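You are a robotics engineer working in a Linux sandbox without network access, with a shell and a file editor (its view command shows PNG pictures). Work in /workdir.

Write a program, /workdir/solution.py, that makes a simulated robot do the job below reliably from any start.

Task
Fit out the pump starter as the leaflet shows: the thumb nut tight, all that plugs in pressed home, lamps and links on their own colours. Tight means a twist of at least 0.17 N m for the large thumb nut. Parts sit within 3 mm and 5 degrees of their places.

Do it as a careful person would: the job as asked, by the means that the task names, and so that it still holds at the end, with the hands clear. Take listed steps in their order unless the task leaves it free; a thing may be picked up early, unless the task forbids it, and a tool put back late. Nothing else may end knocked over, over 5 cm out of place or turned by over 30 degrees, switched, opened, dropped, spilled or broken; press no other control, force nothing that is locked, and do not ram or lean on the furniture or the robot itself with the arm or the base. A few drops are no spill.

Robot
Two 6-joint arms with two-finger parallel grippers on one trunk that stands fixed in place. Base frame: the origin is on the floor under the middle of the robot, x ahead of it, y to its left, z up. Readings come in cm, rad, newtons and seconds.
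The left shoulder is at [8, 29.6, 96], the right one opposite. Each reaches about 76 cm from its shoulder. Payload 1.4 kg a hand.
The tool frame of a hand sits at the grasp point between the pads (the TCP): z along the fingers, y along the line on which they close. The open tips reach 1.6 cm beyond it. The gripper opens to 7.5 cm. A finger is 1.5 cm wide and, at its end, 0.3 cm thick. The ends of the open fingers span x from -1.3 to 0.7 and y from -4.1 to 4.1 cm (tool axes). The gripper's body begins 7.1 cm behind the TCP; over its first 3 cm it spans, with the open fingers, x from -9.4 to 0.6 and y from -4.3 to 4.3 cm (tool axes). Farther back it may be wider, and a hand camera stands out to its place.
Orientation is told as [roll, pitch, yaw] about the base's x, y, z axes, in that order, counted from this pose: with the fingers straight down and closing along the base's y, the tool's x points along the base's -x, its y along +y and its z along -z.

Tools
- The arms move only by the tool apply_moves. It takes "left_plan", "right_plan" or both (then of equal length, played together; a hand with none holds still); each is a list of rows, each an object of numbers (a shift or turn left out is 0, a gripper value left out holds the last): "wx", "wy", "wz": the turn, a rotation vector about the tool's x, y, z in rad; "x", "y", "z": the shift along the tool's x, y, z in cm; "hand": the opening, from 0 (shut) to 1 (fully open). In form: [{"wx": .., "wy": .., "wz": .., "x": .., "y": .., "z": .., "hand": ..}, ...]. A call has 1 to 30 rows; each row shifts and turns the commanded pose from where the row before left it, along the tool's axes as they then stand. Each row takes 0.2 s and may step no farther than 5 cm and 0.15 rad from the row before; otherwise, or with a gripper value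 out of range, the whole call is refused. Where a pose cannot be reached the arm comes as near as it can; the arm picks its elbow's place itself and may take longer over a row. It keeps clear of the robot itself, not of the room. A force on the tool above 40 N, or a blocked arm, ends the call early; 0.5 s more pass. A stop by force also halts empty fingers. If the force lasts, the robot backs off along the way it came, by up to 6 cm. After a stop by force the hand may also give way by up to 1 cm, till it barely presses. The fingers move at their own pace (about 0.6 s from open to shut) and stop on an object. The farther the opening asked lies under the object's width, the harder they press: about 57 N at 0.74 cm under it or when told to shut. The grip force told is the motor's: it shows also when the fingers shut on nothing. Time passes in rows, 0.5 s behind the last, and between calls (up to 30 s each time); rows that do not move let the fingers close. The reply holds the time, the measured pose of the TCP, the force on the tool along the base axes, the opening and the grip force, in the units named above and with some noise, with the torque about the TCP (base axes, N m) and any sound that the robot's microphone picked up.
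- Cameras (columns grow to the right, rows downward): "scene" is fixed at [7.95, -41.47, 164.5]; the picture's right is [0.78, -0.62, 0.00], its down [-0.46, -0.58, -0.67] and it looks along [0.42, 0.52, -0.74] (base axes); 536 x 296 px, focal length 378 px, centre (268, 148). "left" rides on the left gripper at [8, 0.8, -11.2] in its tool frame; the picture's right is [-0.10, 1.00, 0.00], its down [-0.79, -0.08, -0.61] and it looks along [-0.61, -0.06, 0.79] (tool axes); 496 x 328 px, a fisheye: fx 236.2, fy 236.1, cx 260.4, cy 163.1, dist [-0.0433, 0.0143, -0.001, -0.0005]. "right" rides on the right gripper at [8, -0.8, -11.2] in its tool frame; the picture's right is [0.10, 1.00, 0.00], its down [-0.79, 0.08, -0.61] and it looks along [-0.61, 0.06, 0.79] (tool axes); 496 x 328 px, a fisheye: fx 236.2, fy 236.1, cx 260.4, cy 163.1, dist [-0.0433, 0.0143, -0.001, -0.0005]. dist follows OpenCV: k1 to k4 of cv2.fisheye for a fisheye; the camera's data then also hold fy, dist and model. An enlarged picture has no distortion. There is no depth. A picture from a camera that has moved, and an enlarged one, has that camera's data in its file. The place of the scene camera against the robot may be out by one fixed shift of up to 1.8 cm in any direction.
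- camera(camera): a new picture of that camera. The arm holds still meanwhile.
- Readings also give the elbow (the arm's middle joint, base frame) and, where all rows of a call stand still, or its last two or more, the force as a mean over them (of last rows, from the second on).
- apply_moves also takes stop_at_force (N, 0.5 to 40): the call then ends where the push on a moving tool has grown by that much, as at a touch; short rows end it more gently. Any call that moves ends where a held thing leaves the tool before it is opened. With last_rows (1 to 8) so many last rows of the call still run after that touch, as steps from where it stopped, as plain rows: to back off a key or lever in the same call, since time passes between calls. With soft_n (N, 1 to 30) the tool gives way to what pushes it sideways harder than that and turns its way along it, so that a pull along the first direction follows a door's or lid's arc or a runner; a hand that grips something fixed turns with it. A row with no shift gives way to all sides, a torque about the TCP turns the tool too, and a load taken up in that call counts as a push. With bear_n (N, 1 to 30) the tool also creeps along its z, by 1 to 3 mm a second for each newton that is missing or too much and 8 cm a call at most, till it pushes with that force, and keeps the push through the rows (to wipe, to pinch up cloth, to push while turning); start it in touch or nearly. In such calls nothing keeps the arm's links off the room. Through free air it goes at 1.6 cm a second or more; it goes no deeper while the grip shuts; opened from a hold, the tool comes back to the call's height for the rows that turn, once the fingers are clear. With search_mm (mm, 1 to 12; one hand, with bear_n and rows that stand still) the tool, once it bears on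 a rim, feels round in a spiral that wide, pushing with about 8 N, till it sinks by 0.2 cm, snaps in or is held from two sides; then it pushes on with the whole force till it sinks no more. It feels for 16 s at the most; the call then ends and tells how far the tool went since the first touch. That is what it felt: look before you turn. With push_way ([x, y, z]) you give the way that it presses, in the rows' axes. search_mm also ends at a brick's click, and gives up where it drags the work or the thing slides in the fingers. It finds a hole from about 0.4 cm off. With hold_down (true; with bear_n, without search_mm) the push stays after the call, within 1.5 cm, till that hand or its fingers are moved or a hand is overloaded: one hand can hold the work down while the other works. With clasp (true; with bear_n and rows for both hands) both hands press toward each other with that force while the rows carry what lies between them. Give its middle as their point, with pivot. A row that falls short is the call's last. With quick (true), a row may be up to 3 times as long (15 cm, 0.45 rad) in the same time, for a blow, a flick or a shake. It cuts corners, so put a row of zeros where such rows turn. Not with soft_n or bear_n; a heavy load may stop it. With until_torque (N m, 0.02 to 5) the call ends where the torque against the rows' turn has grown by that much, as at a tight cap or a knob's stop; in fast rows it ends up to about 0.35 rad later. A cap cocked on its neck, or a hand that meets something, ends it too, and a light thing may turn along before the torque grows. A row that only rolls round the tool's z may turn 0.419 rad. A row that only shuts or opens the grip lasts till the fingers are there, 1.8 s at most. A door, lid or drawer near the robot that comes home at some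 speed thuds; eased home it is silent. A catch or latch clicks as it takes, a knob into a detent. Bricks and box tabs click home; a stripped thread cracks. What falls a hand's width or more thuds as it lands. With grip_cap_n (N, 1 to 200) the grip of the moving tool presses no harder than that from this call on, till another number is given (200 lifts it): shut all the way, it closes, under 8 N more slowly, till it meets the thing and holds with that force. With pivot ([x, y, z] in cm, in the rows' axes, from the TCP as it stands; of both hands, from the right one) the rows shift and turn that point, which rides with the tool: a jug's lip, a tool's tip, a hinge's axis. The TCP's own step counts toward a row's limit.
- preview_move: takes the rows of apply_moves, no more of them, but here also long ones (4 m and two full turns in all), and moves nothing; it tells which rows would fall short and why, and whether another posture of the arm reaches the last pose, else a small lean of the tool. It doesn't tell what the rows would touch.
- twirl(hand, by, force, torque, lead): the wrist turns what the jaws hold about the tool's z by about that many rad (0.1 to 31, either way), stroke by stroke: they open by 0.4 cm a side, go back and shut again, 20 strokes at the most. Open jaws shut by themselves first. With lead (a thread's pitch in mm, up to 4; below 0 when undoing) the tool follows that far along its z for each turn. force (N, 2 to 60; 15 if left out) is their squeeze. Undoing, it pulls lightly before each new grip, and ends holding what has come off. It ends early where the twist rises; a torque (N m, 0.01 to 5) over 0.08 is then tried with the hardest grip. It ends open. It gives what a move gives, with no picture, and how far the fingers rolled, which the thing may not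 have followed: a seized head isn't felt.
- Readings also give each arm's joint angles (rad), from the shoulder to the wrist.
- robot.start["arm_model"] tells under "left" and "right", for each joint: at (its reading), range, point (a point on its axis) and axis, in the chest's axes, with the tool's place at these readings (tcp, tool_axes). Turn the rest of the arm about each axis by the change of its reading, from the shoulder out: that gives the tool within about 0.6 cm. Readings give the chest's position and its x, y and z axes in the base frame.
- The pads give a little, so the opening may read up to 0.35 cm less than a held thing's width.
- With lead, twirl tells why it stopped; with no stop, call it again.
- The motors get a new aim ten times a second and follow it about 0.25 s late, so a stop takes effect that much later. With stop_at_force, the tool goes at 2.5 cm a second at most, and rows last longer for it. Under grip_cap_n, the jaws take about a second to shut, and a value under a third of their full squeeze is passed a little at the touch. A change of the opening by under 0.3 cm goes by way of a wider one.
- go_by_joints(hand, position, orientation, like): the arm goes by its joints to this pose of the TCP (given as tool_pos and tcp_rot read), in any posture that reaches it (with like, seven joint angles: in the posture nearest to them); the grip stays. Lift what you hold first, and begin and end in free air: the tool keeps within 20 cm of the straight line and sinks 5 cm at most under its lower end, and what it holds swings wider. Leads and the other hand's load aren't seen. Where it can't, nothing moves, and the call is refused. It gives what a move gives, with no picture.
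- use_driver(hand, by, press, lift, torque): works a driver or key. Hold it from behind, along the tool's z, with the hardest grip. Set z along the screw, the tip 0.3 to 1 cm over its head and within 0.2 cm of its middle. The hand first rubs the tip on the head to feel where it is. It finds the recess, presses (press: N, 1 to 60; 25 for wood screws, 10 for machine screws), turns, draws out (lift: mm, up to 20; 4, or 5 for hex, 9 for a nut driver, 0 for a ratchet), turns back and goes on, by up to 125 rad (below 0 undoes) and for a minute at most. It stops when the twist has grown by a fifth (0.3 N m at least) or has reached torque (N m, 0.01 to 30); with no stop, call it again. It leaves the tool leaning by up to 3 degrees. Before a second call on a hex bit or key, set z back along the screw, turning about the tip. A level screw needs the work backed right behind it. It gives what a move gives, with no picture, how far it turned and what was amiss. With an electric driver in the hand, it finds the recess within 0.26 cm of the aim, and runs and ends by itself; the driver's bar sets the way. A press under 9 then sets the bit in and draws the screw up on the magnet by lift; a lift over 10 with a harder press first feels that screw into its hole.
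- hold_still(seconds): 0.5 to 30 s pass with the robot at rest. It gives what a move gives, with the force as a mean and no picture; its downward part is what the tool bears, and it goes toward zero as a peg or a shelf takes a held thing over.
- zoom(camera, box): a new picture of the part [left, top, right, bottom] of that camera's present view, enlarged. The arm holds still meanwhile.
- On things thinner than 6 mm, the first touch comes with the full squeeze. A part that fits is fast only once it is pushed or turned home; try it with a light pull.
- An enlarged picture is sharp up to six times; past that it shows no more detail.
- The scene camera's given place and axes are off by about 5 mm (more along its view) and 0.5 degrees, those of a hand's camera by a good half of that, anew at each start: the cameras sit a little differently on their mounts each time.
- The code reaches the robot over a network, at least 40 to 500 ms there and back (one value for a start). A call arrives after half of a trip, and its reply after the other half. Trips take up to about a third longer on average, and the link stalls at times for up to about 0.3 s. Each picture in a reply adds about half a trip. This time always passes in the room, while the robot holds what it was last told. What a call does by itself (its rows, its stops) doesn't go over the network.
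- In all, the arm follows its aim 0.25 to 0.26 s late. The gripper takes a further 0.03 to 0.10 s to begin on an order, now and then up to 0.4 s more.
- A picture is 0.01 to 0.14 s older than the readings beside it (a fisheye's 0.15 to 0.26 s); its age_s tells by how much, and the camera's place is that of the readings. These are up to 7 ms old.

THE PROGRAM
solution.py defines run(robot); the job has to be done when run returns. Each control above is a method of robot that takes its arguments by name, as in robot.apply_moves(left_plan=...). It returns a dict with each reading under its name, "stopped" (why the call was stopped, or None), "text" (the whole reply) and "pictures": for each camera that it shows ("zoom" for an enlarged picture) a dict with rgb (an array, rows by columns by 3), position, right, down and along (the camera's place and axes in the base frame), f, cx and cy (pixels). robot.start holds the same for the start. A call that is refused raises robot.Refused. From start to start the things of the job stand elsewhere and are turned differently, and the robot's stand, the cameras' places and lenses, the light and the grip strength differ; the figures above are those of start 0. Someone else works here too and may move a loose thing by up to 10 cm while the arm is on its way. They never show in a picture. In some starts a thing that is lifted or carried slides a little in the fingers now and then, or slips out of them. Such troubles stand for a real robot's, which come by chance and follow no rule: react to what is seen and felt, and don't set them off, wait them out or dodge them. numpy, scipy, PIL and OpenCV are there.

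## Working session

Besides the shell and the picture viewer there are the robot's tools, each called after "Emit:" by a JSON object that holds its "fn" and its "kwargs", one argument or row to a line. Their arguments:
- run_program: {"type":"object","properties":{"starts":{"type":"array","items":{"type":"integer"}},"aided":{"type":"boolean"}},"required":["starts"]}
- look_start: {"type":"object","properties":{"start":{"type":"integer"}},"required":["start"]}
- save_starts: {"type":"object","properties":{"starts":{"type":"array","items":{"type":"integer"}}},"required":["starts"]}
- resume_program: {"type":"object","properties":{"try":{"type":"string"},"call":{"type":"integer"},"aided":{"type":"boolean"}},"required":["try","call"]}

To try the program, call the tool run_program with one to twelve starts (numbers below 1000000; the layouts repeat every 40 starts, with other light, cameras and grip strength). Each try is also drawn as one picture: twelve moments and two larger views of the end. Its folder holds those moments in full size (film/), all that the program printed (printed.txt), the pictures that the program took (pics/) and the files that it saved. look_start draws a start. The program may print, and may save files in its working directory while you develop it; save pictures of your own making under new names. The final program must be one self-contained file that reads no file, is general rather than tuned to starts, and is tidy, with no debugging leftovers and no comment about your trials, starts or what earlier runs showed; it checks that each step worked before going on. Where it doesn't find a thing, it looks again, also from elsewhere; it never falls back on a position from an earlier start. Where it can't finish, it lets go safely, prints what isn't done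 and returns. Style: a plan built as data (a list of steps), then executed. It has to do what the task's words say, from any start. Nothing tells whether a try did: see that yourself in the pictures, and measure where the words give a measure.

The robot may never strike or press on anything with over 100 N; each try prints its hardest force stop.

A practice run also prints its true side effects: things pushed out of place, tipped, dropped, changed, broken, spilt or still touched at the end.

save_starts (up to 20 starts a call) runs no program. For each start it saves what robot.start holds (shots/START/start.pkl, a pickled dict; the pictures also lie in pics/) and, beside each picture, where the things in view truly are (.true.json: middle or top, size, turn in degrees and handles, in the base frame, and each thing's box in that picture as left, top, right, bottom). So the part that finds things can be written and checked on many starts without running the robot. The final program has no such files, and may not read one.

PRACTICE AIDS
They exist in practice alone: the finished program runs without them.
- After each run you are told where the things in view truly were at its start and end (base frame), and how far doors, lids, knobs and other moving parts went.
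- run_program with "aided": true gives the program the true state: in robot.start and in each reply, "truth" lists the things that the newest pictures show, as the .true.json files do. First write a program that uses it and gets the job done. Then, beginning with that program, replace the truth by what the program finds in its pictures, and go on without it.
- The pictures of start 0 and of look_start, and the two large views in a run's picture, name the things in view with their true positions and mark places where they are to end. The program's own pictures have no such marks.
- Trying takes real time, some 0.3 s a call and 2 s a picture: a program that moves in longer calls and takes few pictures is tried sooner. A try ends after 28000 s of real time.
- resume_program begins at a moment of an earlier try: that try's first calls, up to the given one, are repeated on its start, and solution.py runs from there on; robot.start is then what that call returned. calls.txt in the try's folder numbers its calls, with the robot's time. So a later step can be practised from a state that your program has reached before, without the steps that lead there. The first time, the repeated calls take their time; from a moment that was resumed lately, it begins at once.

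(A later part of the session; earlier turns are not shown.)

```bash
cd /workdir && sed -n 1,110p src/b_solid.py | grep -vE '^\s*$' | head -100; cat src/a_mat.py | cut -c1-140 | head -14
```

```text
# ---------------------------------------------------------------- solid models
class Solid:
    """A convex piece of one colour: the hull of `points`, grown by `bevel`; `glossy` points lie on a mirroring face."""
    def __init__(self, points, colour, bevel=0.0, outlined=True, glossy=False):
        self.points = np.asarray(points, float)
        self.colour, self.bevel, self.outlined = colour, bevel, outlined
        self.glossy = np.broadcast_to(glossy, len(self.points))
        planes = ConvexHull(self.points).equations
        self.planes = planes[np.unique(planes.round(3) + 0.0, axis=0, return_index=True)[1]]
        self.planes[:, 3] -= bevel
        self.centre = (self.points.min(0) + self.points.max(0)) / 2
        self.radius = norm(self.points - self.centre, axis=1).max() + bevel
    def entry(self, eye, rays, margin=0.0):
        """How far along each unit ray from the eye the solid, grown by margin, begins; inf for a miss."""
        result = np.full(len(rays), np.inf)
        offset = self.centre - eye
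        close = offset @ offset - (rays @ offset) ** 2 < (self.radius + 2 * abs(margin)) ** 2
        if close.any():
            slope = rays[close] @ self.planes[:, :3].T
            reach = -(self.planes[:, :3] @ eye + self.planes[:, 3] - margin) / np.where(slope == 0, 1e-12, slope)
            first = np.where(slope < 0, reach, 0).max(1)
            last = np.where(slope >= 0, reach, np.inf).min(1)
            result[close] = np.where(first < last, first, np.inf)
        return result
    def gap(self, points):
        """A lower bound of each point's distance from the solid; below zero inside."""
        return (points @ self.planes[:, :3].T + self.planes[:, 3]).max(-1)
    def outline(self, eye):
        """The silhouette seen from the eye, as pairs of indices into the points."""
        along = unit(self.centre - eye)
        right = unit(np.cross(along, [0.31, 0.53, 0.79]))
        rays = self.points - eye
        depth = rays @ along
        if depth.min() < 0.5:
            return np.zeros((0, 2), int)
        flat = np.stack([rays @ right, rays @ np.cross(along, right)], 1) / depth[:, None]
        ring = cv2.convexHull((1000 * flat).astype(np.float32), returnPoints=False)[:, 0]
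        return np.stack([ring, np.roll(ring, -1)], 1)
Mark = namedtuple("Mark", "points facing colour")
Body = namedtuple("Body", "solids marks", defaults=[()])
def ring_of(x, y, radius, count=32):
    angles = np.arange(count) * 2 * math.pi / count
    return np.stack([x + radius * np.cos(angles), y + radius * np.sin(angles)], 1)
def at_height(outline, z):
    return np.c_[outline, np.full(len(outline), z)]
def block(x, y, length, width, z0, z1, colour, bevel=0.0, corner=0.0):
    """An upright box, `length` along x, with rounded edges and perhaps rounder upright corners."""
    corner = max(corner, bevel)
    outline = []
    for k, (sx, sy) in enumerate([(1, 1), (-1, 1), (-1, -1), (1, -1)]):
        for angle in np.linspace(k, k + 1, 5 if corner > bevel else 1) * math.pi / 2:
            outline.append([x + sx * (length / 2 - corner) + (corner - bevel) * math.cos(angle),
                            y + sy * (width / 2 - corner) + (corner - bevel) * math.sin(angle)])
    return Solid(np.r_[at_height(outline, z0 + bevel), at_height(outline, z1 - bevel)], colour, bevel)
def lathe(x, y, profile, colour, bevel=0.0):
    """A round piece about an upright axis; the profile lists (radius, height) before the bevel is added."""
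    return Solid(np.concatenate([at_height(ring_of(x, y, r), z) for r, z in profile]), colour, bevel)
def drum(x, y, radius, z0, z1, colour, bevel=0.0):
    return lathe(x, y, [(radius - bevel, z0 + bevel), (radius - bevel, z1 - bevel)], colour, bevel)
def with_glossy_top(solid):
    heights = solid.points[:, 2]
    return Solid(solid.points, solid.colour, solid.bevel, glossy=heights == heights.max())
def circle_mark(x, y, z, radius, colour=SHINY):
    return Mark(at_height(ring_of(x, y, radius, 24), z), UP, colour)
def moved(body, frame):
    solids = [Solid(carry(frame, s.points), s.colour, s.bevel, s.outlined, s.glossy) for s in body.solids]
    return Body(solids, [Mark(carry(frame, m.points), frame[:3, :3] @ m.facing, m.colour) for m in body.marks])
def joined(*bodies):
    return Body([s for b in bodies for s in b.solids], [m for b in bodies for m in b.marks])
def first_hits(scene, eye, rays, margin=0.0, skip=None):
    """For rays from the eye into a list of (body, pose): the distance to the first solid and its colour."""
    depth, colour = np.full(len(rays), np.inf), np.full(len(rays), -1)
    for body, frame in scene:
        local_eye, local_rays = carry(inv(frame), eye), rays @ frame[:3, :3]
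        for solid in body.solids:
            entry = solid.entry(local_eye, local_rays, margin)
            if skip is not None:
                entry[skip == id(solid)] = np.inf
            nearer = entry < depth
            depth[nearer], colour[nearer] = entry[nearer], solid.colour
    return depth, colour
# ---------------------------------------------------------------- materials

MATERIALS = RED, YELLOW, GREEN, BLUE, ORANGE, BLACK, WHITE, PLATE, WOOD, BRASS, GLARE, TABLE = range(12)
SHINY = -2
LOOK_ALIKE = {WHITE: [WHITE, GLARE], YELLOW: [YELLOW, BRASS], BRASS: [BRASS, YELLOW, WOOD, GLARE]}
TABLE_RGB = np.array([160.0, 148.0, 120.0])
# Each material's shades once the table is balanced to TABLE_RGB: a share, the mean of colour_features
# and the upper triangle of a whitening matrix.
SHADES = {
    RED: [(0.1, 1.31, -0.20, 3.69, 3.7, -4.5, 4.2, 11.4, 2.2, 4.3),
          (0.9, 1.11, -0.08, 4.15, 8.9, 2.9, 0.4, 20.5, -4.2, 3.6)],
    YELLOW: [(0.1, 0.25, -1.55, 4.22, 13.7, 13.7, 13.6, 4.2, -1.5, 4.2),
             (0.9, 0.18, -1.24, 4.64, 28.4, 7.5, 5.6, 7.2, -1.1, 3.6)],
    GREEN: [(0.1, -0.55, -0.71, 3.78, 3.9, -4.1, -3.9, 13.6, -3.5, 4.0),
```

```bash
cd /workdir && ls && wc -l src/*.py && cat build.py && cat ed.py
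```

```text
L
V.py
board_poses.pkl
build.py
bundle.pkl
bundle.py
colfit.py
devlib.py
devpre.py
dims.json
dv.py
e1.py
e2.py
e3.py
e4.py
e5.py
e6.py
e7.py
e8.py
e9.py
ed.py
err.pkl
fingfit.py
kin.py
models.py
mont.py
o1.txt
o2.txt
old
p0.txt
p1.txt
pics
plot.py
replay.py
resnap.py
rl.py
runs
shots
solution.py
src
src_020
src_022
src_023
src_025
start0
t1.py
t10.py
t11.py
t12.py
t13.py
t14.py
t15.py
t16.py
t17.py
t18.py
t19.py
t2.py
t20.py
t21.py
t22.py
t23.py
t24.py
t25.py
t26.py
t27.py
t28.py
t29.py
t3.py
t30.py
t31.py
t32.py
t4.py
t5.py
t6.py
t7.py
t8.py
t9.py
t_arm.py
t_block.py
t_err.py
t_find.py
t_log.py
t_mem.py
t_off.py
t_plan.py
t_plan2.py
t_plan3.py
t_plan4.py
t_plan5.py
t_stiff.py
t_stiff2.py
t_strap.py
t_tab.py
v
x0.py
x1.py
x2.py
x3.py
   134 src/a_geom.py
    35 src/a_mat.py
   110 src/b_solid.py
   187 src/c_kit.py
   340 src/d_vision.py
   146 src/e_arm.py
   171 src/f_hand.py
   287 src/g_bench.py
   339 src/h_plan.py
   627 src/i_job.py
    36 src/j_run.py
  2412 total
import sys,glob,re
src=''.join(open(f).read() for f in sorted(glob.glob('/workdir/src/[a-y]_*.py')))
if len(sys.argv)>1:
    src+='\n\n'+open('/workdir/devpre.py').read()+'\n'+''.join(open(f).read() for f in sys.argv[1:])
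else:
    src=''.join(l for l in src.splitlines(True) if not l.rstrip().endswith('# DEV'))
compile(src,'s','exec');open('/workdir/solution.py','w').write(src)
def sub(f,a,b,n=1):
    f='/workdir/src/'+f if not f.startswith('/') else f
    s=open(f).read(); assert s.count(a)>=1,(f,a); open(f,'w').write(s.replace(a,b) if n==0 else s.replace(a,b,n))
def cut(f,a,b,new):
    """replace from the start of a up to (not including) b"""
    f='/workdir/src/'+f
    s=open(f).read(); i=s.index(a); j=s.index(b,i+1) if b else len(s); open(f,'w').write(s[:i]+new+s[j:])
```

```bash
cd /workdir && cat src/i_job.py
```

```text
# ---------------------------------------------------------------- handling the parts

LOOKOUT_HEIGHT, LOOKOUT_PITCH = 12.0, 22 * DEG
GIVE = 0.045
ATTEMPTS, LOOK_AFRESH = 10, (4, 8)
NUT_OPENING, LIGHT_GRIP, FIRST_STROKE, MOST_STROKES = 4.2, 20, 9, 45
FREE_TWIST, SAFE_TWIST = 0.1, 0.25
SLIDING_FORCE = 4
NEAR_MISSES = [(0, 0), (-0.17, 0), (0.17, 0), (0, 0), (-0.1, 0.13), (0.1, -0.13), (-0.32, 0), (0.32, 0),
               (-0.1, -0.13), (0.1, 0.13)]


def top_of(thing):
    return points_of(thing.body, thing.pose)[:, 2].max()


def grip_doubt(part, shift, angle):
    """The covariance of a held part that may have slid by so much between the pads."""
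    return doubt_about(inv(part.local), shift * np.array([1, 0.2, 1]), angle * np.array([0.1, 1, 0.1]))


class Fitter(Bench):
    """Takes the parts from where they lie to where they belong."""

    def __init__(self, robot):
        super().__init__(robot)
        self.unfound = frozenset()
        self.mishaps = (Trouble, robot.Refused, ValueError, cv2.error)

    def travel(self, hand, target):
        """Takes the hand to a pose by a free way, with the other one parked."""
        for other in self.hands.values():
            if other is not hand and not other.parked:
                self.park(other)
        self.go(hand, target)

    def go(self, hand, target):
        held = self.riders(hand)
        loads = [carry(part.local, skin(self.assembly(part), 0.8)) for part in held]
        probes = np.concatenate([PROBES] + [np.c_[load, np.tile([1, 0, 0], (len(load), 1))] for load in loads])
        if hand.follow(find_path(hand, self.terrain(), target, probes, any(map(self.riders, held)))):
            raise Trouble("the hand was stopped on its way")

    def park(self, hand):
        self.go(hand, pose(tool_rotation(0, 12 * DEG), hand.arm.base + [21, 0, 5]))
        hand.parked = True

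    def survey(self, part=None, least=0):
        """Visits lookouts, at least so many, until this part and whatever has newly gone missing are found."""
        for count, (side, x, y, yaw) in enumerate(LOOKOUTS):
            if count >= least and set(self.missing()) <= self.unfound and (part is None or part.pose is not None):
                return
            hand = self.hands[side]
            self.travel(hand, pose(tool_rotation(yaw * DEG, LOOKOUT_PITCH), (x, y, hand.arm.base[2] + LOOKOUT_HEIGHT)))
            if hand.mount is hand.told_mount:
                hand.find_mount()
            self.take_stock(hand)
        self.unfound = frozenset(self.missing())
        if self.board.pose is None:
            raise Trouble("the board is nowhere to be seen")
        if part is not None and part.pose is None:
            self.lose(part)
            raise Trouble("it is nowhere to be seen")

    def bare_places(self, part, rests, count):
        """For each way of resting, the best few poses on the table before the board that have room for the part."""
        middle = carry(self.board.pose, (-12, 0, 0))
        grid = np.stack(np.meshgrid(np.arange(-9, 5, 1.0), np.arange(-24, 25, 1.0), [0]), -1).reshape(-1, 3) + middle
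        bare = (self.terrain(part).layers[..., 0] < self.level + 0.1) & (self.table_area() > 0)
        room, places = cv2.distanceTransform(bare.astype(np.uint8), cv2.DIST_L2, 3) * CELL, []
        for rest in rests:
            rooms, spots = room[cells_of(grid[:, None] + carry(rest, skin(part.body, 1.5)))].min(1), []
            for index in np.argsort(0.15 * norm(grid - middle, axis=1) - np.minimum(rooms, 5)):
                if len(spots) < count and rooms[index] > 1 and all(norm(grid[index] - spot) > 5 for spot in spots):
                    spots.append(grid[index])
            places += [upright(*spot) @ rest for spot in spots]
        return places

    def stopovers(self, part):
        """Stops at which the part may be left for a moment: squarely on bare table, or across two empty sockets."""
        def risk(place):
            return 0 if any(same_posture(part, place, rest) for rest in resting_poses(part, STEADY)) else 3

        if part.is_base:
            return []
        square = [rest for rest in lying_poses(part, SHAKY, 8) if np.abs(rest[2, :3]).max() > 0.97]
        places = self.bare_places(part, square, 1 if is_long(part) else 3)
        empty = [other.seat[:3, 3] for other in self.things.values()
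                 if is_long(part) and isinstance(other, Part) and other.is_plug and not other.home]
        places += [self.board.pose @ upright(*(a + b) / 2, math.atan2(a[0] - b[0], b[1] - a[1]))
                   for a, b in itertools.permutations(empty, 2) if b[1] > a[1] and norm(a - b) < 5.5]
        return [Stop(place, 0.0, risk(place)) for place in places]

    def route(self, part, goals=None):
        """The planner of the part's way to one of the goals, or else to its seat."""
        goals = goals or [Stop(self.board.pose @ part.seat, part.travel, 0.0, True)]
        return Route(part, self.hands, self.terrain(part), goals, self.stopovers(part))

    def measure(self, hand, picture, part, shift, angle):
        """Fits a part that lies about where it did; returns the fit's quality and the pose, level as before if that fits."""
        room, others = pose(part.pose[:3, :3].T), self.surroundings(hand, part)
        doubt, wider = doubt_about(room, shift, angle), [(doubt_about(room, 0.55, 12 * DEG), 0.7, 0.15)]
        fit, upset = fit_warily(picture, part.body, inv(hand.camera) @ part.pose, doubt, wider, others)
        LOG("measure", part.name, round(fit.quality, 2), fit.count, upset, difference(part.pose, hand.camera @ fit.pose))  # DEV
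        SHOW([picture], part.body, fit, others, part.name)  # DEV
        seen = hand.camera @ fit.pose
        return fit.quality, seen if upset else levelled(seen, raised(part.pose, seen[2, 3] - part.pose[2, 3])), upset

    def locate(self, hand, picture, part):
        """Measures a part that rests on another thing; tells whether it is there, or gives None if it may be hidden."""
        if not self.prominence(hand, picture, part):
            return None
        quality, seen, upset = self.measure(hand, picture, part, [0.3, 0.3, 0.1], np.array([1, 1, 5]) * DEG)
        if quality > GOOD_FIT:
            part.local = inv(part.holder.pose) @ (seen if upset else levelled(seen, part.pose))
        return bool(quality > GOOD_FIT)

    def pinpoint(self, hand, part):
        """Measures the part from close above, together with what it lies on."""
        picture = hand.look_round(part, 4.0)
        found = self.track(hand, picture, part.holder or part)
        located = self.locate(hand, picture, part) if part.holder else None
        if not (found if located is None else located):
            raise Trouble("it is not where it was")

    def holds(self, part):
        return abs(part.holder.width - part.held_width) < 0.5

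    def feel_grip(self, part):
        if not self.holds(part):
            raise Trouble("it has slipped from its hold")

    def inspect_grip(self, part, picture=None):
        """Measures how the part sits between the fingers, closely if need be; tells by how much it has slid.

        The fingers shade the part and mirror in it, so its tints do not count here.
        """
        self.feel_grip(part)
        hand, before, body = part.holder, part.local, self.assembly(part)
        guess, others = inv(hand.mount) @ before, self.surroundings(hand, part)
        doubt, fit, slid = part.doubt + grip_doubt(part, 0.02, 0.3 * DEG), None, False
        if picture:
            picture.least_tint = 0
            fit = fit_surely(picture, body, guess, doubt, others, FINE)
        if not fit or fit.quality < 0.72:
            picture = hand.look_round(part, 0.8)
            picture.least_tint = 0
            down = np.r_[before[:3, :3].T @ (hand.pose[2, :3] * [1, 0, 1]), 0, 0, 0]
            sagged = 0.6 ** 2 * np.outer(down, down) + grip_doubt(part, 0.06, 2 * DEG)
            wider = [(sagged, 0.88, 0.1), (sagged + grip_doubt(part, 0.35, 14 * DEG), 0.62, 0.17)]
            fit, slid = fit_warily(picture, body, guess, doubt, wider, others, FINE)
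        LOG("grip", part.name, round(fit.quality, 2), fit.count, slid, difference(before, hand.mount @ fit.pose))  # DEV
        SHOW([picture], body, fit, others, "grip")  # DEV
        if fit.quality > 0.45:
            part.local = hand.mount @ fit.pose
            part.doubt = fit.doubt + slid * grip_doubt(part, 0.1, 2 * DEG)
        change = difference(before, part.local)
        return norm(change[:3]) + 2 * norm(change[3:])

    def sight(self, part, closely=False):
        """Measures the held part against what lies under it; tells by how much it has slid in the fingers."""
        self.feel_grip(part)
        hand, base = part.holder, self.nearest_base(part.pose)
        picture = hand.look_round(part, 5.5)
        if not self.track(hand, picture, base):
            self.track(hand, hand.look_round(base, 0), base, 1.5)
        return self.inspect_grip(part, None if closely else picture)

    def approach(self, part, goals):
        """Brings a hand over the part, planning anew until the plan agrees with what the hand sees there."""
        route = move = planned = None
        for count in range(6):
            self.survey(part)
            if count < 2 or not near(part.pose, planned, 1.0, 8 * DEG):
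                route, planned = self.route(part, goals), part.pose
                move = route.taking()
                LOG("taking", part.name, move.cost, move.hand.side, len(route.stops), route.margin, six_of(part.pose @ move.stance))  # DEV
            hand, tool = move.hand, part.pose @ move.stance
            view = within_reach(hand, raised(tool, top_of(part) + 5.5 - tool[2, 3]))
            if count and near(hand.pose, view, 3.5, 25 * DEG):
                return route, move
            self.travel(hand, view)
            hand.open_to(FULL_OPENING)
            picture = hand.look_round(part, 11.0)
            self.review(hand, picture)
            if part.holder and part.pose is not None and self.locate(hand, picture, part) is False:
                self.lose(part)
                self.search_astray(hand, picture, part)
            elif part.astray and part.pose is not None:
                self.recheck(hand, part)
        raise Trouble("it does not stay in one place")

    def take(self, part, move):
        hand = move.hand

        def stance(height):
            return backed(part.pose @ move.stance, height)

        if part.origin is None:
            part.origin = part.pose
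        hand.open_to(min(move.opening + 0.25, FULL_OPENING))
        hover = max(top_of(part) + 2.2 - stance(0)[2, 3], 1.2)
        hand.settle(stance(hover), 0.3, 0.7, 2 * DEG)
        self.pinpoint(hand, part)
        hand.settle(stance(hover), 0.25, 0.7, 2 * DEG)
        hand.move(stance(0.9), 0.7)
        hand.settle(stance(0.5), 0.25, 0.5, 2 * DEG)
        self.pinpoint(hand, part)
        hand.settle(stance(0), 0.1, 0.1, 1 * DEG)
        LOG("settled", difference(stance(0), hand.pose))  # DEV
        if not near(hand.pose, stance(0), 0.45, 5 * DEG):
            raise Trouble("the fingers do not get round it")
        start = hand.pose
        hand.open_to(0)
        LOG("closed", hand.width, move.width, hand.reply[hand.side + "_grip_force"], difference(start, hand.pose))  # DEV
        if abs(hand.width - move.width + 0.1) > 0.5:
            raise Trouble("the fingers did not close on it")
        part.last_rest, part.held_width, part.snapped = part.pose, hand.width, False
        part.holder, part.local = hand, inv(start) @ part.last_rest @ move.swivel
        loose = 3 if is_long(part) else 1
        part.doubt = doubt_about(inv(part.local), 0.08 * loose, 0.7 * DEG * loose)
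        if part.astray:
            part.doubt += grip_doubt(part, 0.25, 5 * DEG)
        hand.swing(0.15, 0.01)
        for _ in range(2):
            if hand.pose[2, 3] < start[2, 3] + 1.5:
                hand.move(raised(start, 3.0), 0.4)
        LOG("lifted", difference(start, hand.pose))  # DEV
        if hand.pose[2, 3] < start[2, 3] + 0.5 and self.holds(part):
            hand.move(start)
            self.release(part, part.last_rest)
            raise Trouble("it does not come away")
        self.inspect_grip(part)

    def bring(self, part, choose):
        """Carries the held part to just above the stop chosen for it; returns that stop and the part's pose there.

        It chooses anew if the part has slid on the way, or the arm proves more strained there than was thought.
        """
        hand = part.holder
        for _ in range(3):
            stop, place = choose()
            tool = raised(place, stop.lift + 2) @ inv(part.local)
            bearable = strain(hand, tool[None])[0] + 1
            self.travel(hand, tool)
            if self.sight(part) < 0.3 and strain(hand, tool[None])[0] < bearable:
                break
        return stop, place

    def lower(self, part, place, height):
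        """Lines the part up over its place and lowers it to this height; returns the aim's lead in free air."""
        hand = part.holder

        def entry(above):
            return upright(*(-above * hand.shoulder_way())) @ raised(place, height) @ inv(part.local)

        hand.settle(entry(0.6), 0.15, 0.25, 1.5 * DEG)
        self.sight(part, True)
        hand.settle(entry(0.3), 0.07, 0.15, 0.8 * DEG)
        LOG("lined up", difference(entry(0.3), hand.pose))  # DEV
        if not near(hand.pose, entry(0.3), 0.6, 5 * DEG):
            raise Trouble("the arm cannot line it up")
        lead = difference(hand.read, hand.aim)
        hand.swing(place[2, 3] + height - 0.12 - part.pose[2, 3], 0.007)
        LOG("lowered", difference(place, part.pose))  # DEV
        return lead

    def press(self, part, place, lead, force):
        """Presses the part down along the line to its place; returns how far aside and how high it still is."""
        self.feel_grip(part)
        hand = part.holder
        base = offset_by(hand.reading_for(raised(place, part.pose[2, 3] - place[2, 3]) @ inv(part.local)), lead)
        hand.bear(base, (hand.read @ part.local)[:3, 3], -force * UP)
        LOG("press", force, difference(place, part.pose), hand.force, hand.reply[hand.side + "_torque"])  # DEV
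        error = difference(place, part.pose)
        return norm(error[:2]), error[2]

    def release(self, part, frame):
        """Lets go of the part, which then lies at this pose, and lifts the hand clear of it."""
        hand = part.holder
        hand.open_to(hand.width + 1.2)
        self.lodge(part, frame)
        start = hand.pose
        hand.swing(0.15, 0.01)
        hand.move(backed(start, 1.3), 0.6)
        hand.move(backed(start, max(top_of(part) + 3.5 - start[2, 3], 2.0)), 0.6)

    def lay(self, part, place):
        """Sets the held part down at this pose, and looks how it has come to lie."""
        hand, lead = part.holder, self.lower(part, place, 0.05)
        self.press(part, place, lead, 2)
        hand.ease(lead)
< truncated lines 293-342 >
...e("it does not go into its place")

    def deliver(self, part, goals=None):
        """Takes the part, by way of stopovers if need be, to just above a goal or its seat; returns its pose there."""
        for _ in range(6):
            if is_carried(part):
                route = self.route(part, goals)
            else:
                route, move = self.approach(part, goals)
                self.take(part, move)
                CHECK(self, "held")  # DEV
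            stop, place = self.bring(part, route.placing)
            if stop.is_goal:
                return place
            self.lay(part, place)
            CHECK(self, "laid")  # DEV
        raise Trouble("no grasp leads to its place")

    def relocate(self, part, places, cost_of):
        """Sets the part down at the one of these poses for which the move and the given cost are least."""
        if not places:
            raise Trouble("the table has no room for it")
        place = self.deliver(part, [Stop(place, 0.0, cost_of(place), True) for place in places])
        self.lay(part, place)
        if not near(part.pose, place, 1.2, math.pi if part.is_round else 12 * DEG):
            raise Trouble("it does not stand where it should")

    def plan_slide(self, part, shifts, cost_of):
        """Of the shifts for which the table is free, the one with the least cost, and how to make it.

        The rest is pressed on a rib; other parts are pressed behind their middle, lest they tip.
        """
        before, beside, outline = self.terrain(), self.terrain(part, *self.riders(part)), skin(part.body, 0.5)
        top = np.r_[ball_of(part.body, part.pose, 0)[0][:2], top_of(part)]
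        spots, lag = (carry(part.pose, RIB_ENDS), 0.0) if part.is_base else ([top], 0.5)
        ways = carry(part.pose, outline)[:, :2] + np.linspace(0.3, 1, 8)[:, None, None, None] * shifts[:, None]
        free = shifts[beside.layers[cells_of(ways)][..., 0].max((0, 2)) < self.level + 0.3]
        slides = [best_slide(hand, before, beside, spots, lag, shift) for hand in self.hands.values() for shift in free]
        slides = [slide for slide in slides if slide.cost < np.inf]
        if not slides:
            raise Trouble("no finger can slide it")
        return min(slides, key=lambda slide: slide.cost + cost_of(upright(*slide.shift) @ part.pose))

    def slide(self, part, shifts, cost_of):
        """Draws a low part over the table under the shut fingertips."""
        _, hand, tool, shift = self.plan_slide(part, shifts, cost_of)
        LOG("slide", part.name, _, hand.side, shift, six_of(tool), tool[:3, 2])  # DEV
        stance = inv(part.pose) @ tool
        self.travel(hand, within_reach(hand, raised(tool, 4.0)))
        hand.open_to(0, LIGHT_GRIP)
        for height in (2.0, 0.8, 0.3):
            self.pinpoint(hand, part)
            hand.settle(upright(*-height * hand.shoulder_way()) @ part.pose @ stance, 0.25 * height, 0.2, 1.5 * DEG)
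        lead, tool = difference(hand.read, hand.aim), part.pose @ stance
        LOG("hover", difference(tool, hand.pose))  # DEV
        hand.swing(tool[2, 3] - 0.15 - hand.pose[2, 3], 0.007)
        hand.wring([tool] * 3, lead, SLIDING_FORCE)
        for stretch in np.array_split(between(tool, upright(*shift) @ tool, 0.2, 1), 4):
            if hand.pose[2, 3] > tool[2, 3] - 0.8:
                hand.wring(stretch, lead, SLIDING_FORCE)
            LOG("slid", difference(tool, hand.pose), hand.force)  # DEV
        part.origin = part.pose if part.origin is None else part.origin
        part.local, part.astray = upright(*0.85 * (hand.pose - tool)[:2, 3]) @ part.pose, not part.is_base
        hand.ease(lead)
        hand.rise(3.0)
        hand.open_to(FULL_OPENING)
        self.review(hand, hand.look_round(part, 6.0))

    def make_way(self, part):
        """Sets aside a loose part that makes this one much harder to take, or slides one that no grasp reaches."""
        def cost(*without):
            route = Route(part, self.hands, self.terrain(part, *without), [])
            return route.cost_from(part.pose, route.grasps.costs)

        hindered = 0 if is_carried(part) or part.holder is self.board else cost()
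        for other in self.known(part):
            if hindered > 5 and other.holder is None and not other.is_base and cost(other) < hindered - 2:
                LOG("make way", part.name, other.name, hindered, cost(other))  # DEV
                places = self.bare_places(other, lying_poses(other, STEADY, 4) if other.astray else yaws(1), 6)
                return self.relocate(other, places, lambda place: 0.1 * max(25 - norm((place - part.pose)[:2, 3]), 0))
        if hindered == np.inf and part.holder is None and top_of(part) < self.level + 3:
            shoulders = np.array([hand.arm.base[:2] for hand in self.hands.values()])
            self.slide(part, ring_of(0, 0, 5, 24), lambda place: norm(shoulders - place[:2, 3], axis=1).min())

    def is_over_seat(self, part, height):
        """Tells whether the part lies on the board in line with its seat, and no higher above it than this."""
        if part.holder is not self.board:
            return False
        error = inv(part.seat) @ part.local
        turned = abs(math.remainder(math.atan2(error[1, 0], error[0, 0]), 2 * math.pi / part.folds))
        return norm(error[:2, 3]) < 0.3 and error[2, 3] < height and max(turned, norm(error[:2, 2])) < 7 * DEG

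    def confirm(self, hand, part, height):
        """Measures the part in its seat, from a second place if in doubt; raises Trouble if it is not seated."""
        expected = part.local
        for last in (False, True):
            part.local = expected
            picture = hand.look_round(part, 4.0)
            self.track(hand, picture, self.board)
            quality, seen, _ = self.measure(hand, picture, part, [0.1, 0.1, 0.3], 2 * DEG)
            part.local = inv(self.board.pose) @ seen
            LOG("confirm", part.name, quality, six_of(inv(part.seat) @ part.local))  # DEV
            if quality > 0.4 and self.is_over_seat(part, height):
                return
            if not last:
                hand.rise(3.0)
        if quality <= 0.4:
            self.lose(part)
        raise Trouble("it does not sit in its place")

    def set_in(self, part, forces, deep_enough):
        if not self.is_over_seat(part, 0.25) or part.is_plug and not part.snapped:
            self.insert(part, self.deliver(part), forces, deep_enough)
            hand = part.holder
            self.release(part, self.board.pose @ part.seat)
            self.confirm(hand, part, 0.25)
        part.local, part.home = part.seat, True

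    def stand(self, part):
        """Sets a capacitor down in its cup."""
        self.set_in(part, (1.5, 3, 5, 7.5, 10), 0.5)

    def cover(self, part):
        """Lays the strap over the studs."""
        self.set_in(part, (1.5, 3, 5, 7.5), 0.8)

    def plug(self, part):
        """Presses a part into its socket till it snaps home."""
        self.set_in(part, (2, 4, 8, 12, 16, 20, 25, 30), 0.4)

    def fetch(self, rest):
        """Brings the rest before the board, unless a hand can take the strap from there straight to the studs."""
        strap = self.things["strap"]
        route = self.route(strap)
        onward = route.onward()
        onward[onward > onward.min() + 2] = np.inf

        def cost_of(place):
            route.terrain = self.terrain(strap, rest, extra=[Thing(rest.name, rest.body, None, place)])
            return min(route.cost_from(place @ strap.local, onward), 20)

        if strap.holder is rest and (is_carried(rest) or cost_of(rest.pose) > 10):
            self.relocate(rest, self.bare_places(rest, yaws(18), 3), cost_of)
        elif is_carried(rest):
            self.put_back(rest)

    def put_back(self, rest):
        """Returns the rest to where it stood, or close by if that is much easier to reach; slides it the last bit."""
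        terrain, outline = self.terrain(rest), skin(rest.body, 0.8)

        def cost_of(place):
            crowded = (terrain.layers[cells_of(carry(place, outline))].max(0) > self.level + 0.3).sum()
            away = norm((place - rest.origin)[:2, 3])
            return 0.4 * away + 8 * (away > 3) + crowded ** 2

        def is_back(shift):
            return rest.origin is None or rest.pose is not None and near(rest.pose, rest.origin, shift, 20 * DEG)

        if is_carried(rest) or not is_back(3.5):
            shifts = [(0, 0), *(shift for radius in (1.2, 2.5, 4.0, 5.5) for shift in ring_of(0, 0, radius, 8))]
            self.relocate(rest, [upright(*shift) @ rest.origin for shift in shifts], cost_of)
        if not is_back(3.8):
            self.slide(rest, (rest.origin - rest.pose)[:2, 3] * [[0.35], [0.5], [0.65]], cost_of)
        if not is_back(4.3):
            raise Trouble("it is not back in its place")

    def start_thread(self, nut):
        """Sets the nut on its stud and gives it its first turn."""
        place = self.deliver(nut, [Stop(self.board.pose @ nut.seat, nut.travel, 0.0, True, FIRST_STROKE)])
        lead = self.insert(nut, place, (1.5, 3, 5), nut.travel - 0.17)
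        hand, place = nut.holder, raised(place, difference(place, nut.pose)[2])
        hand.wring([place @ inv(spin) @ inv(nut.local) for spin in yaws(ROUND)[:FIRST_STROKE]], lead, 4)
        hand.ease(lead)
        self.release(nut, place)

    def gauge(self, hand, nut):
        """Measures how high the nut stands on its stud."""
        self.confirm(hand, nut, nut.travel + 0.2)
        height = nut.local[2, 3] - nut.seat[2, 3]
        nut.local = raised(nut.seat, height)
        return height

    def screw(self, nut):
        """Runs the nut down its thread stroke by stroke, till the twist shows that it is tight."""
        if not self.is_over_seat(nut, nut.travel + 0.2):
            self.start_thread(nut)
            CHECK(self, "threaded")  # DEV
        seat, terrain = self.board.pose @ nut.seat, self.terrain(nut)
        _, hand, grasp, places = min((best_stroke(hand, terrain, seat, grasps_of(nut)) for hand in self.hands.values()),
                                     key=lambda stroke: stroke.cost)
        LOG("strokes", hand.side, len(places), six_of(grasp))  # DEV

        def tools(rise=0.0):
            return raised(places, nut.local[2, 3] - nut.seat[2, 3] + rise) @ grasp

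        hand.open_to(NUT_OPENING)
        self.travel(hand, tools(2.0)[0])
        heights, twists = [], []
        for count in range(MOST_STROKES):
            if count % 3 == 0:
                hand.settle(tools()[0], 0.25, 0.3, 2 * DEG)
                heights.append(self.gauge(hand, nut))
            hand.settle(tools()[0], 0.15, 0.2, 2 * DEG)
            if not near(hand.pose, tools()[0], 0.6, 6 * DEG):
                raise Trouble("the fingers do not get round it")
            lead = difference(hand.read, hand.aim)
            hand.open_to(0, 200 if count > 5 else LIGHT_GRIP)
            if abs(hand.width - nut.pinches[0].width) > 0.4:
                raise Trouble("the fingers did not close on it")
            not_caught = len(heights) > 3 and heights[-1] > max(heights[0] - 0.08, 0.4)
            twists += [hand.wring(third, lead, 4 if not_caught else 0) for third in np.split(tools()[1:], 3)]
            LOG("stroke", count, hand.width, hand.reply[hand.side + "_grip_force"], twists[-3:])  # DEV
            hand.open_to(NUT_OPENING)
            if min(twists[-2:]) - min(np.median(twists), FREE_TWIST) > SAFE_TWIST:
                hand.ease(lead)
                hand.rise(3.0)
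                if self.gauge(hand, nut) > 0.2:
                    raise Trouble("it sticks on its thread")
                nut.home = True
                return
            hand.follow([tools(0.7)[-1], tools(0.8)[len(places) // 2], tools(0.6)[0]])
        raise Trouble("it does not get tight")

    def shed(self, part):
        """Lets go of the held part just above bare table, however it sits in the fingers."""
        hand, points, tools = part.holder, points_of(part.body, part.local), []
        for rotation in (hand.pose[:3, :3], tool_rotation(0, 15 * DEG)):
            depth = -(points @ rotation[2]).min() if self.holds(part) else norm(points, axis=1).max()
            tools += [pose(rotation, place[:3, 3] + (max(depth, FINGER_END) + 0.4) * UP)
                      for place in self.bare_places(part, [pose(rotation @ part.local[:3, :3])], 3)]
        if not tools:
            raise Trouble("the table has no room for it")
        tool = tools[np.argmin(strain(hand, np.array(tools)))]
        self.travel(hand, raised(tool, 2.0))
        hand.settle(tool, 0.5, 0.3, 5 * DEG)
        hand.open_to(FULL_OPENING)
        self.lose(part)
        hand.rise(8.0)

    def put_down(self, part):
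        """Lays the held part somewhere safe, or sheds it if that fails."""
        with contextlib.suppress(Trouble):
            self.feel_grip(part)
            self.lay(part, self.bring(part, self.route(part).parking)[1])
        if is_carried(part):
            self.shed(part)

    def recover(self, keep):
        """After a mishap: frees and lifts the hand at work, which may keep this part, and looks for what has got away."""
        for hand in self.hands.values():
            if hand.parked or hand.pose[2, 3] > hand.arm.base[2] + 6 and not self.riders(hand):
                continue
            hand.rest()
            self.shunned.append(hand.pose)
            for part in self.riders(hand) if hand.width < 0.25 else ():
                self.lose(part)
            if not self.riders(hand):
                hand.open_to(hand.width + 1.5)
            hand.rise(4.0)
            for part in self.riders(hand):
                if part is not keep or not self.holds(part):
                    self.put_down(part)
            if set(self.missing()) - self.unfound and not self.riders(hand):
                hand.open_to(FULL_OPENING)
                self.review(hand, hand.look_at(np.r_[hand.pose[:2, 3], self.level], 14.0))

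    def carry_out(self, step):
        """Does one step of the plan, with a few fresh starts if need be; every other one begins with a new grasp."""
        part, self.shunned = self.things[step.part], []
        for attempt in range(ATTEMPTS):
            try:
                if attempt:
                    self.recover(keep=part if attempt % 2 else None)
                if attempt in LOOK_AFRESH and part.holder is None:
                    part.local = None
                self.survey(part, least=2 if attempt in LOOK_AFRESH else 0)
                self.make_way(part)
                return step.action(self, part)
            except self.mishaps as trouble:
                print(f"{part.name}: {trouble}")
                LOG("" if isinstance(trouble, Trouble) else traceback.format_exc())  # DEV
                LOG("TROUBLE", part.name, trouble)  # DEV
                CHECK(self, "trouble")  # DEV
        self.recover(keep=None)
        raise Trouble(f"the {part.name} could not be fitted")
```

```bash
cd /workdir && sed -n 290,345p src/i_job.py; cat src/j_run.py
```

```text
        hand, lead = part.holder, self.lower(part, place, 0.05)
        self.press(part, place, lead, 2)
        hand.ease(lead)
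        self.release(part, levelled(part.pose, place))
        if not self.recheck(hand, part):
            raise Trouble("it does not lie where it was left")

    def push(self, part, place, lead, forces, deep_enough):
        """Presses the part ever harder while it finds its way in, till it snaps home or sticks; then eases off."""
        hand = part.holder
        snaps = hand.snaps
        for force in forces:
            aside, height = self.press(part, place, lead, force)
            blocked = height > part.travel - 0.35 and (aside > 0.45 or force > 7 and height > part.travel - 0.15)
            if blocked or aside > 0.9 or height + GIVE * force < deep_enough - 0.35 or hand.snaps > snaps:
                break
        hand.ease(lead)
        part.snapped = hand.snaps > snaps

    def regrip(self, part, frame):
        """Lets the part stand free at this pose for a moment, so that it straightens, and holds it again."""
        hand = part.holder
        hand.open_to(hand.width + 0.8)
        hand.rest()
        hand.open_to(0)
        part.local = inv(hand.pose) @ frame
        part.doubt = doubt_about(inv(part.local), 0.15, 1.5 * DEG)

    def insert(self, part, place, forces, deep_enough):
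        """Sets the held part into its seat; returns the aim's lead.

        After a miss it tries beside the place, mostly along the line of sight, where the camera judges worst.
        """
        hand = part.holder
        sight = unit((hand.camera - place)[:3, 3] * [1, 1, 0])
        for along, across in NEAR_MISSES:
            aim = pose(place=along * sight + across * np.cross(UP, sight)) @ place
            lead = self.lower(part, aim, part.travel - 0.05)
            self.push(part, aim, lead, forces, deep_enough)
            self.sight(part)
            error = difference(place, part.pose)
            LOG("at", error, part.snapped)  # DEV
            inside = error[2] < deep_enough and norm(error[:2]) < 0.9
            if inside and part.is_plug and not part.snapped:
                self.regrip(part, raised(place, 0.2))
                self.push(part, place, lead, forces, deep_enough)
                LOG("regripped", part.snapped)  # DEV
            if part.snapped if part.is_plug else inside:
                return lead
            part.doubt = part.doubt + grip_doubt(part, 0.1, 2 * DEG)
            hand.swing(0.2, 0.01)
            hand.move(raised(hand.pose, max(part.travel + 0.6 - error[2], 0.2)), 0.4)
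        raise Trouble("it does not go into its place")

    def deliver(self, part, goals=None):
        """Takes the part, by way of stopovers if need be, to just above a goal or its seat; returns its pose there."""
# ---------------------------------------------------------------- the plan

Step = namedtuple("Step", "action part")
PLAN = [
    Step(Fitter.stand, "run capacitor"),
    Step(Fitter.stand, "start capacitor"),
    Step(Fitter.fetch, "strap rest"),
    Step(Fitter.cover, "strap"),
    Step(Fitter.screw, "thumb nut"),
    Step(Fitter.put_back, "strap rest"),
    Step(Fitter.plug, "first fuse carrier"),
    Step(Fitter.plug, "second fuse carrier"),
    Step(Fitter.plug, "first relay"),
    Step(Fitter.plug, "second relay"),
    Step(Fitter.plug, "green lamp"),
    Step(Fitter.plug, "yellow lamp"),
    Step(Fitter.plug, "red lamp"),
    Step(Fitter.plug, "blue link"),
    Step(Fitter.plug, "yellow link"),
    Step(Fitter.plug, "red link"),
]


def run(robot):
    fitter, to_do = Fitter(robot), list(PLAN)
    try:
        fitter.survey(least=4)
        while to_do:
            fitter.carry_out(to_do[0])
            to_do.pop(0)
            CHECK(fitter, "done")  # DEV
    except fitter.mishaps as trouble:
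        print(f"Giving up ({trouble}). Not done: " + ", ".join(step.part for step in to_do))
    for hand in fitter.hands.values():
        with contextlib.suppress(*fitter.mishaps):
            fitter.park(hand)
```

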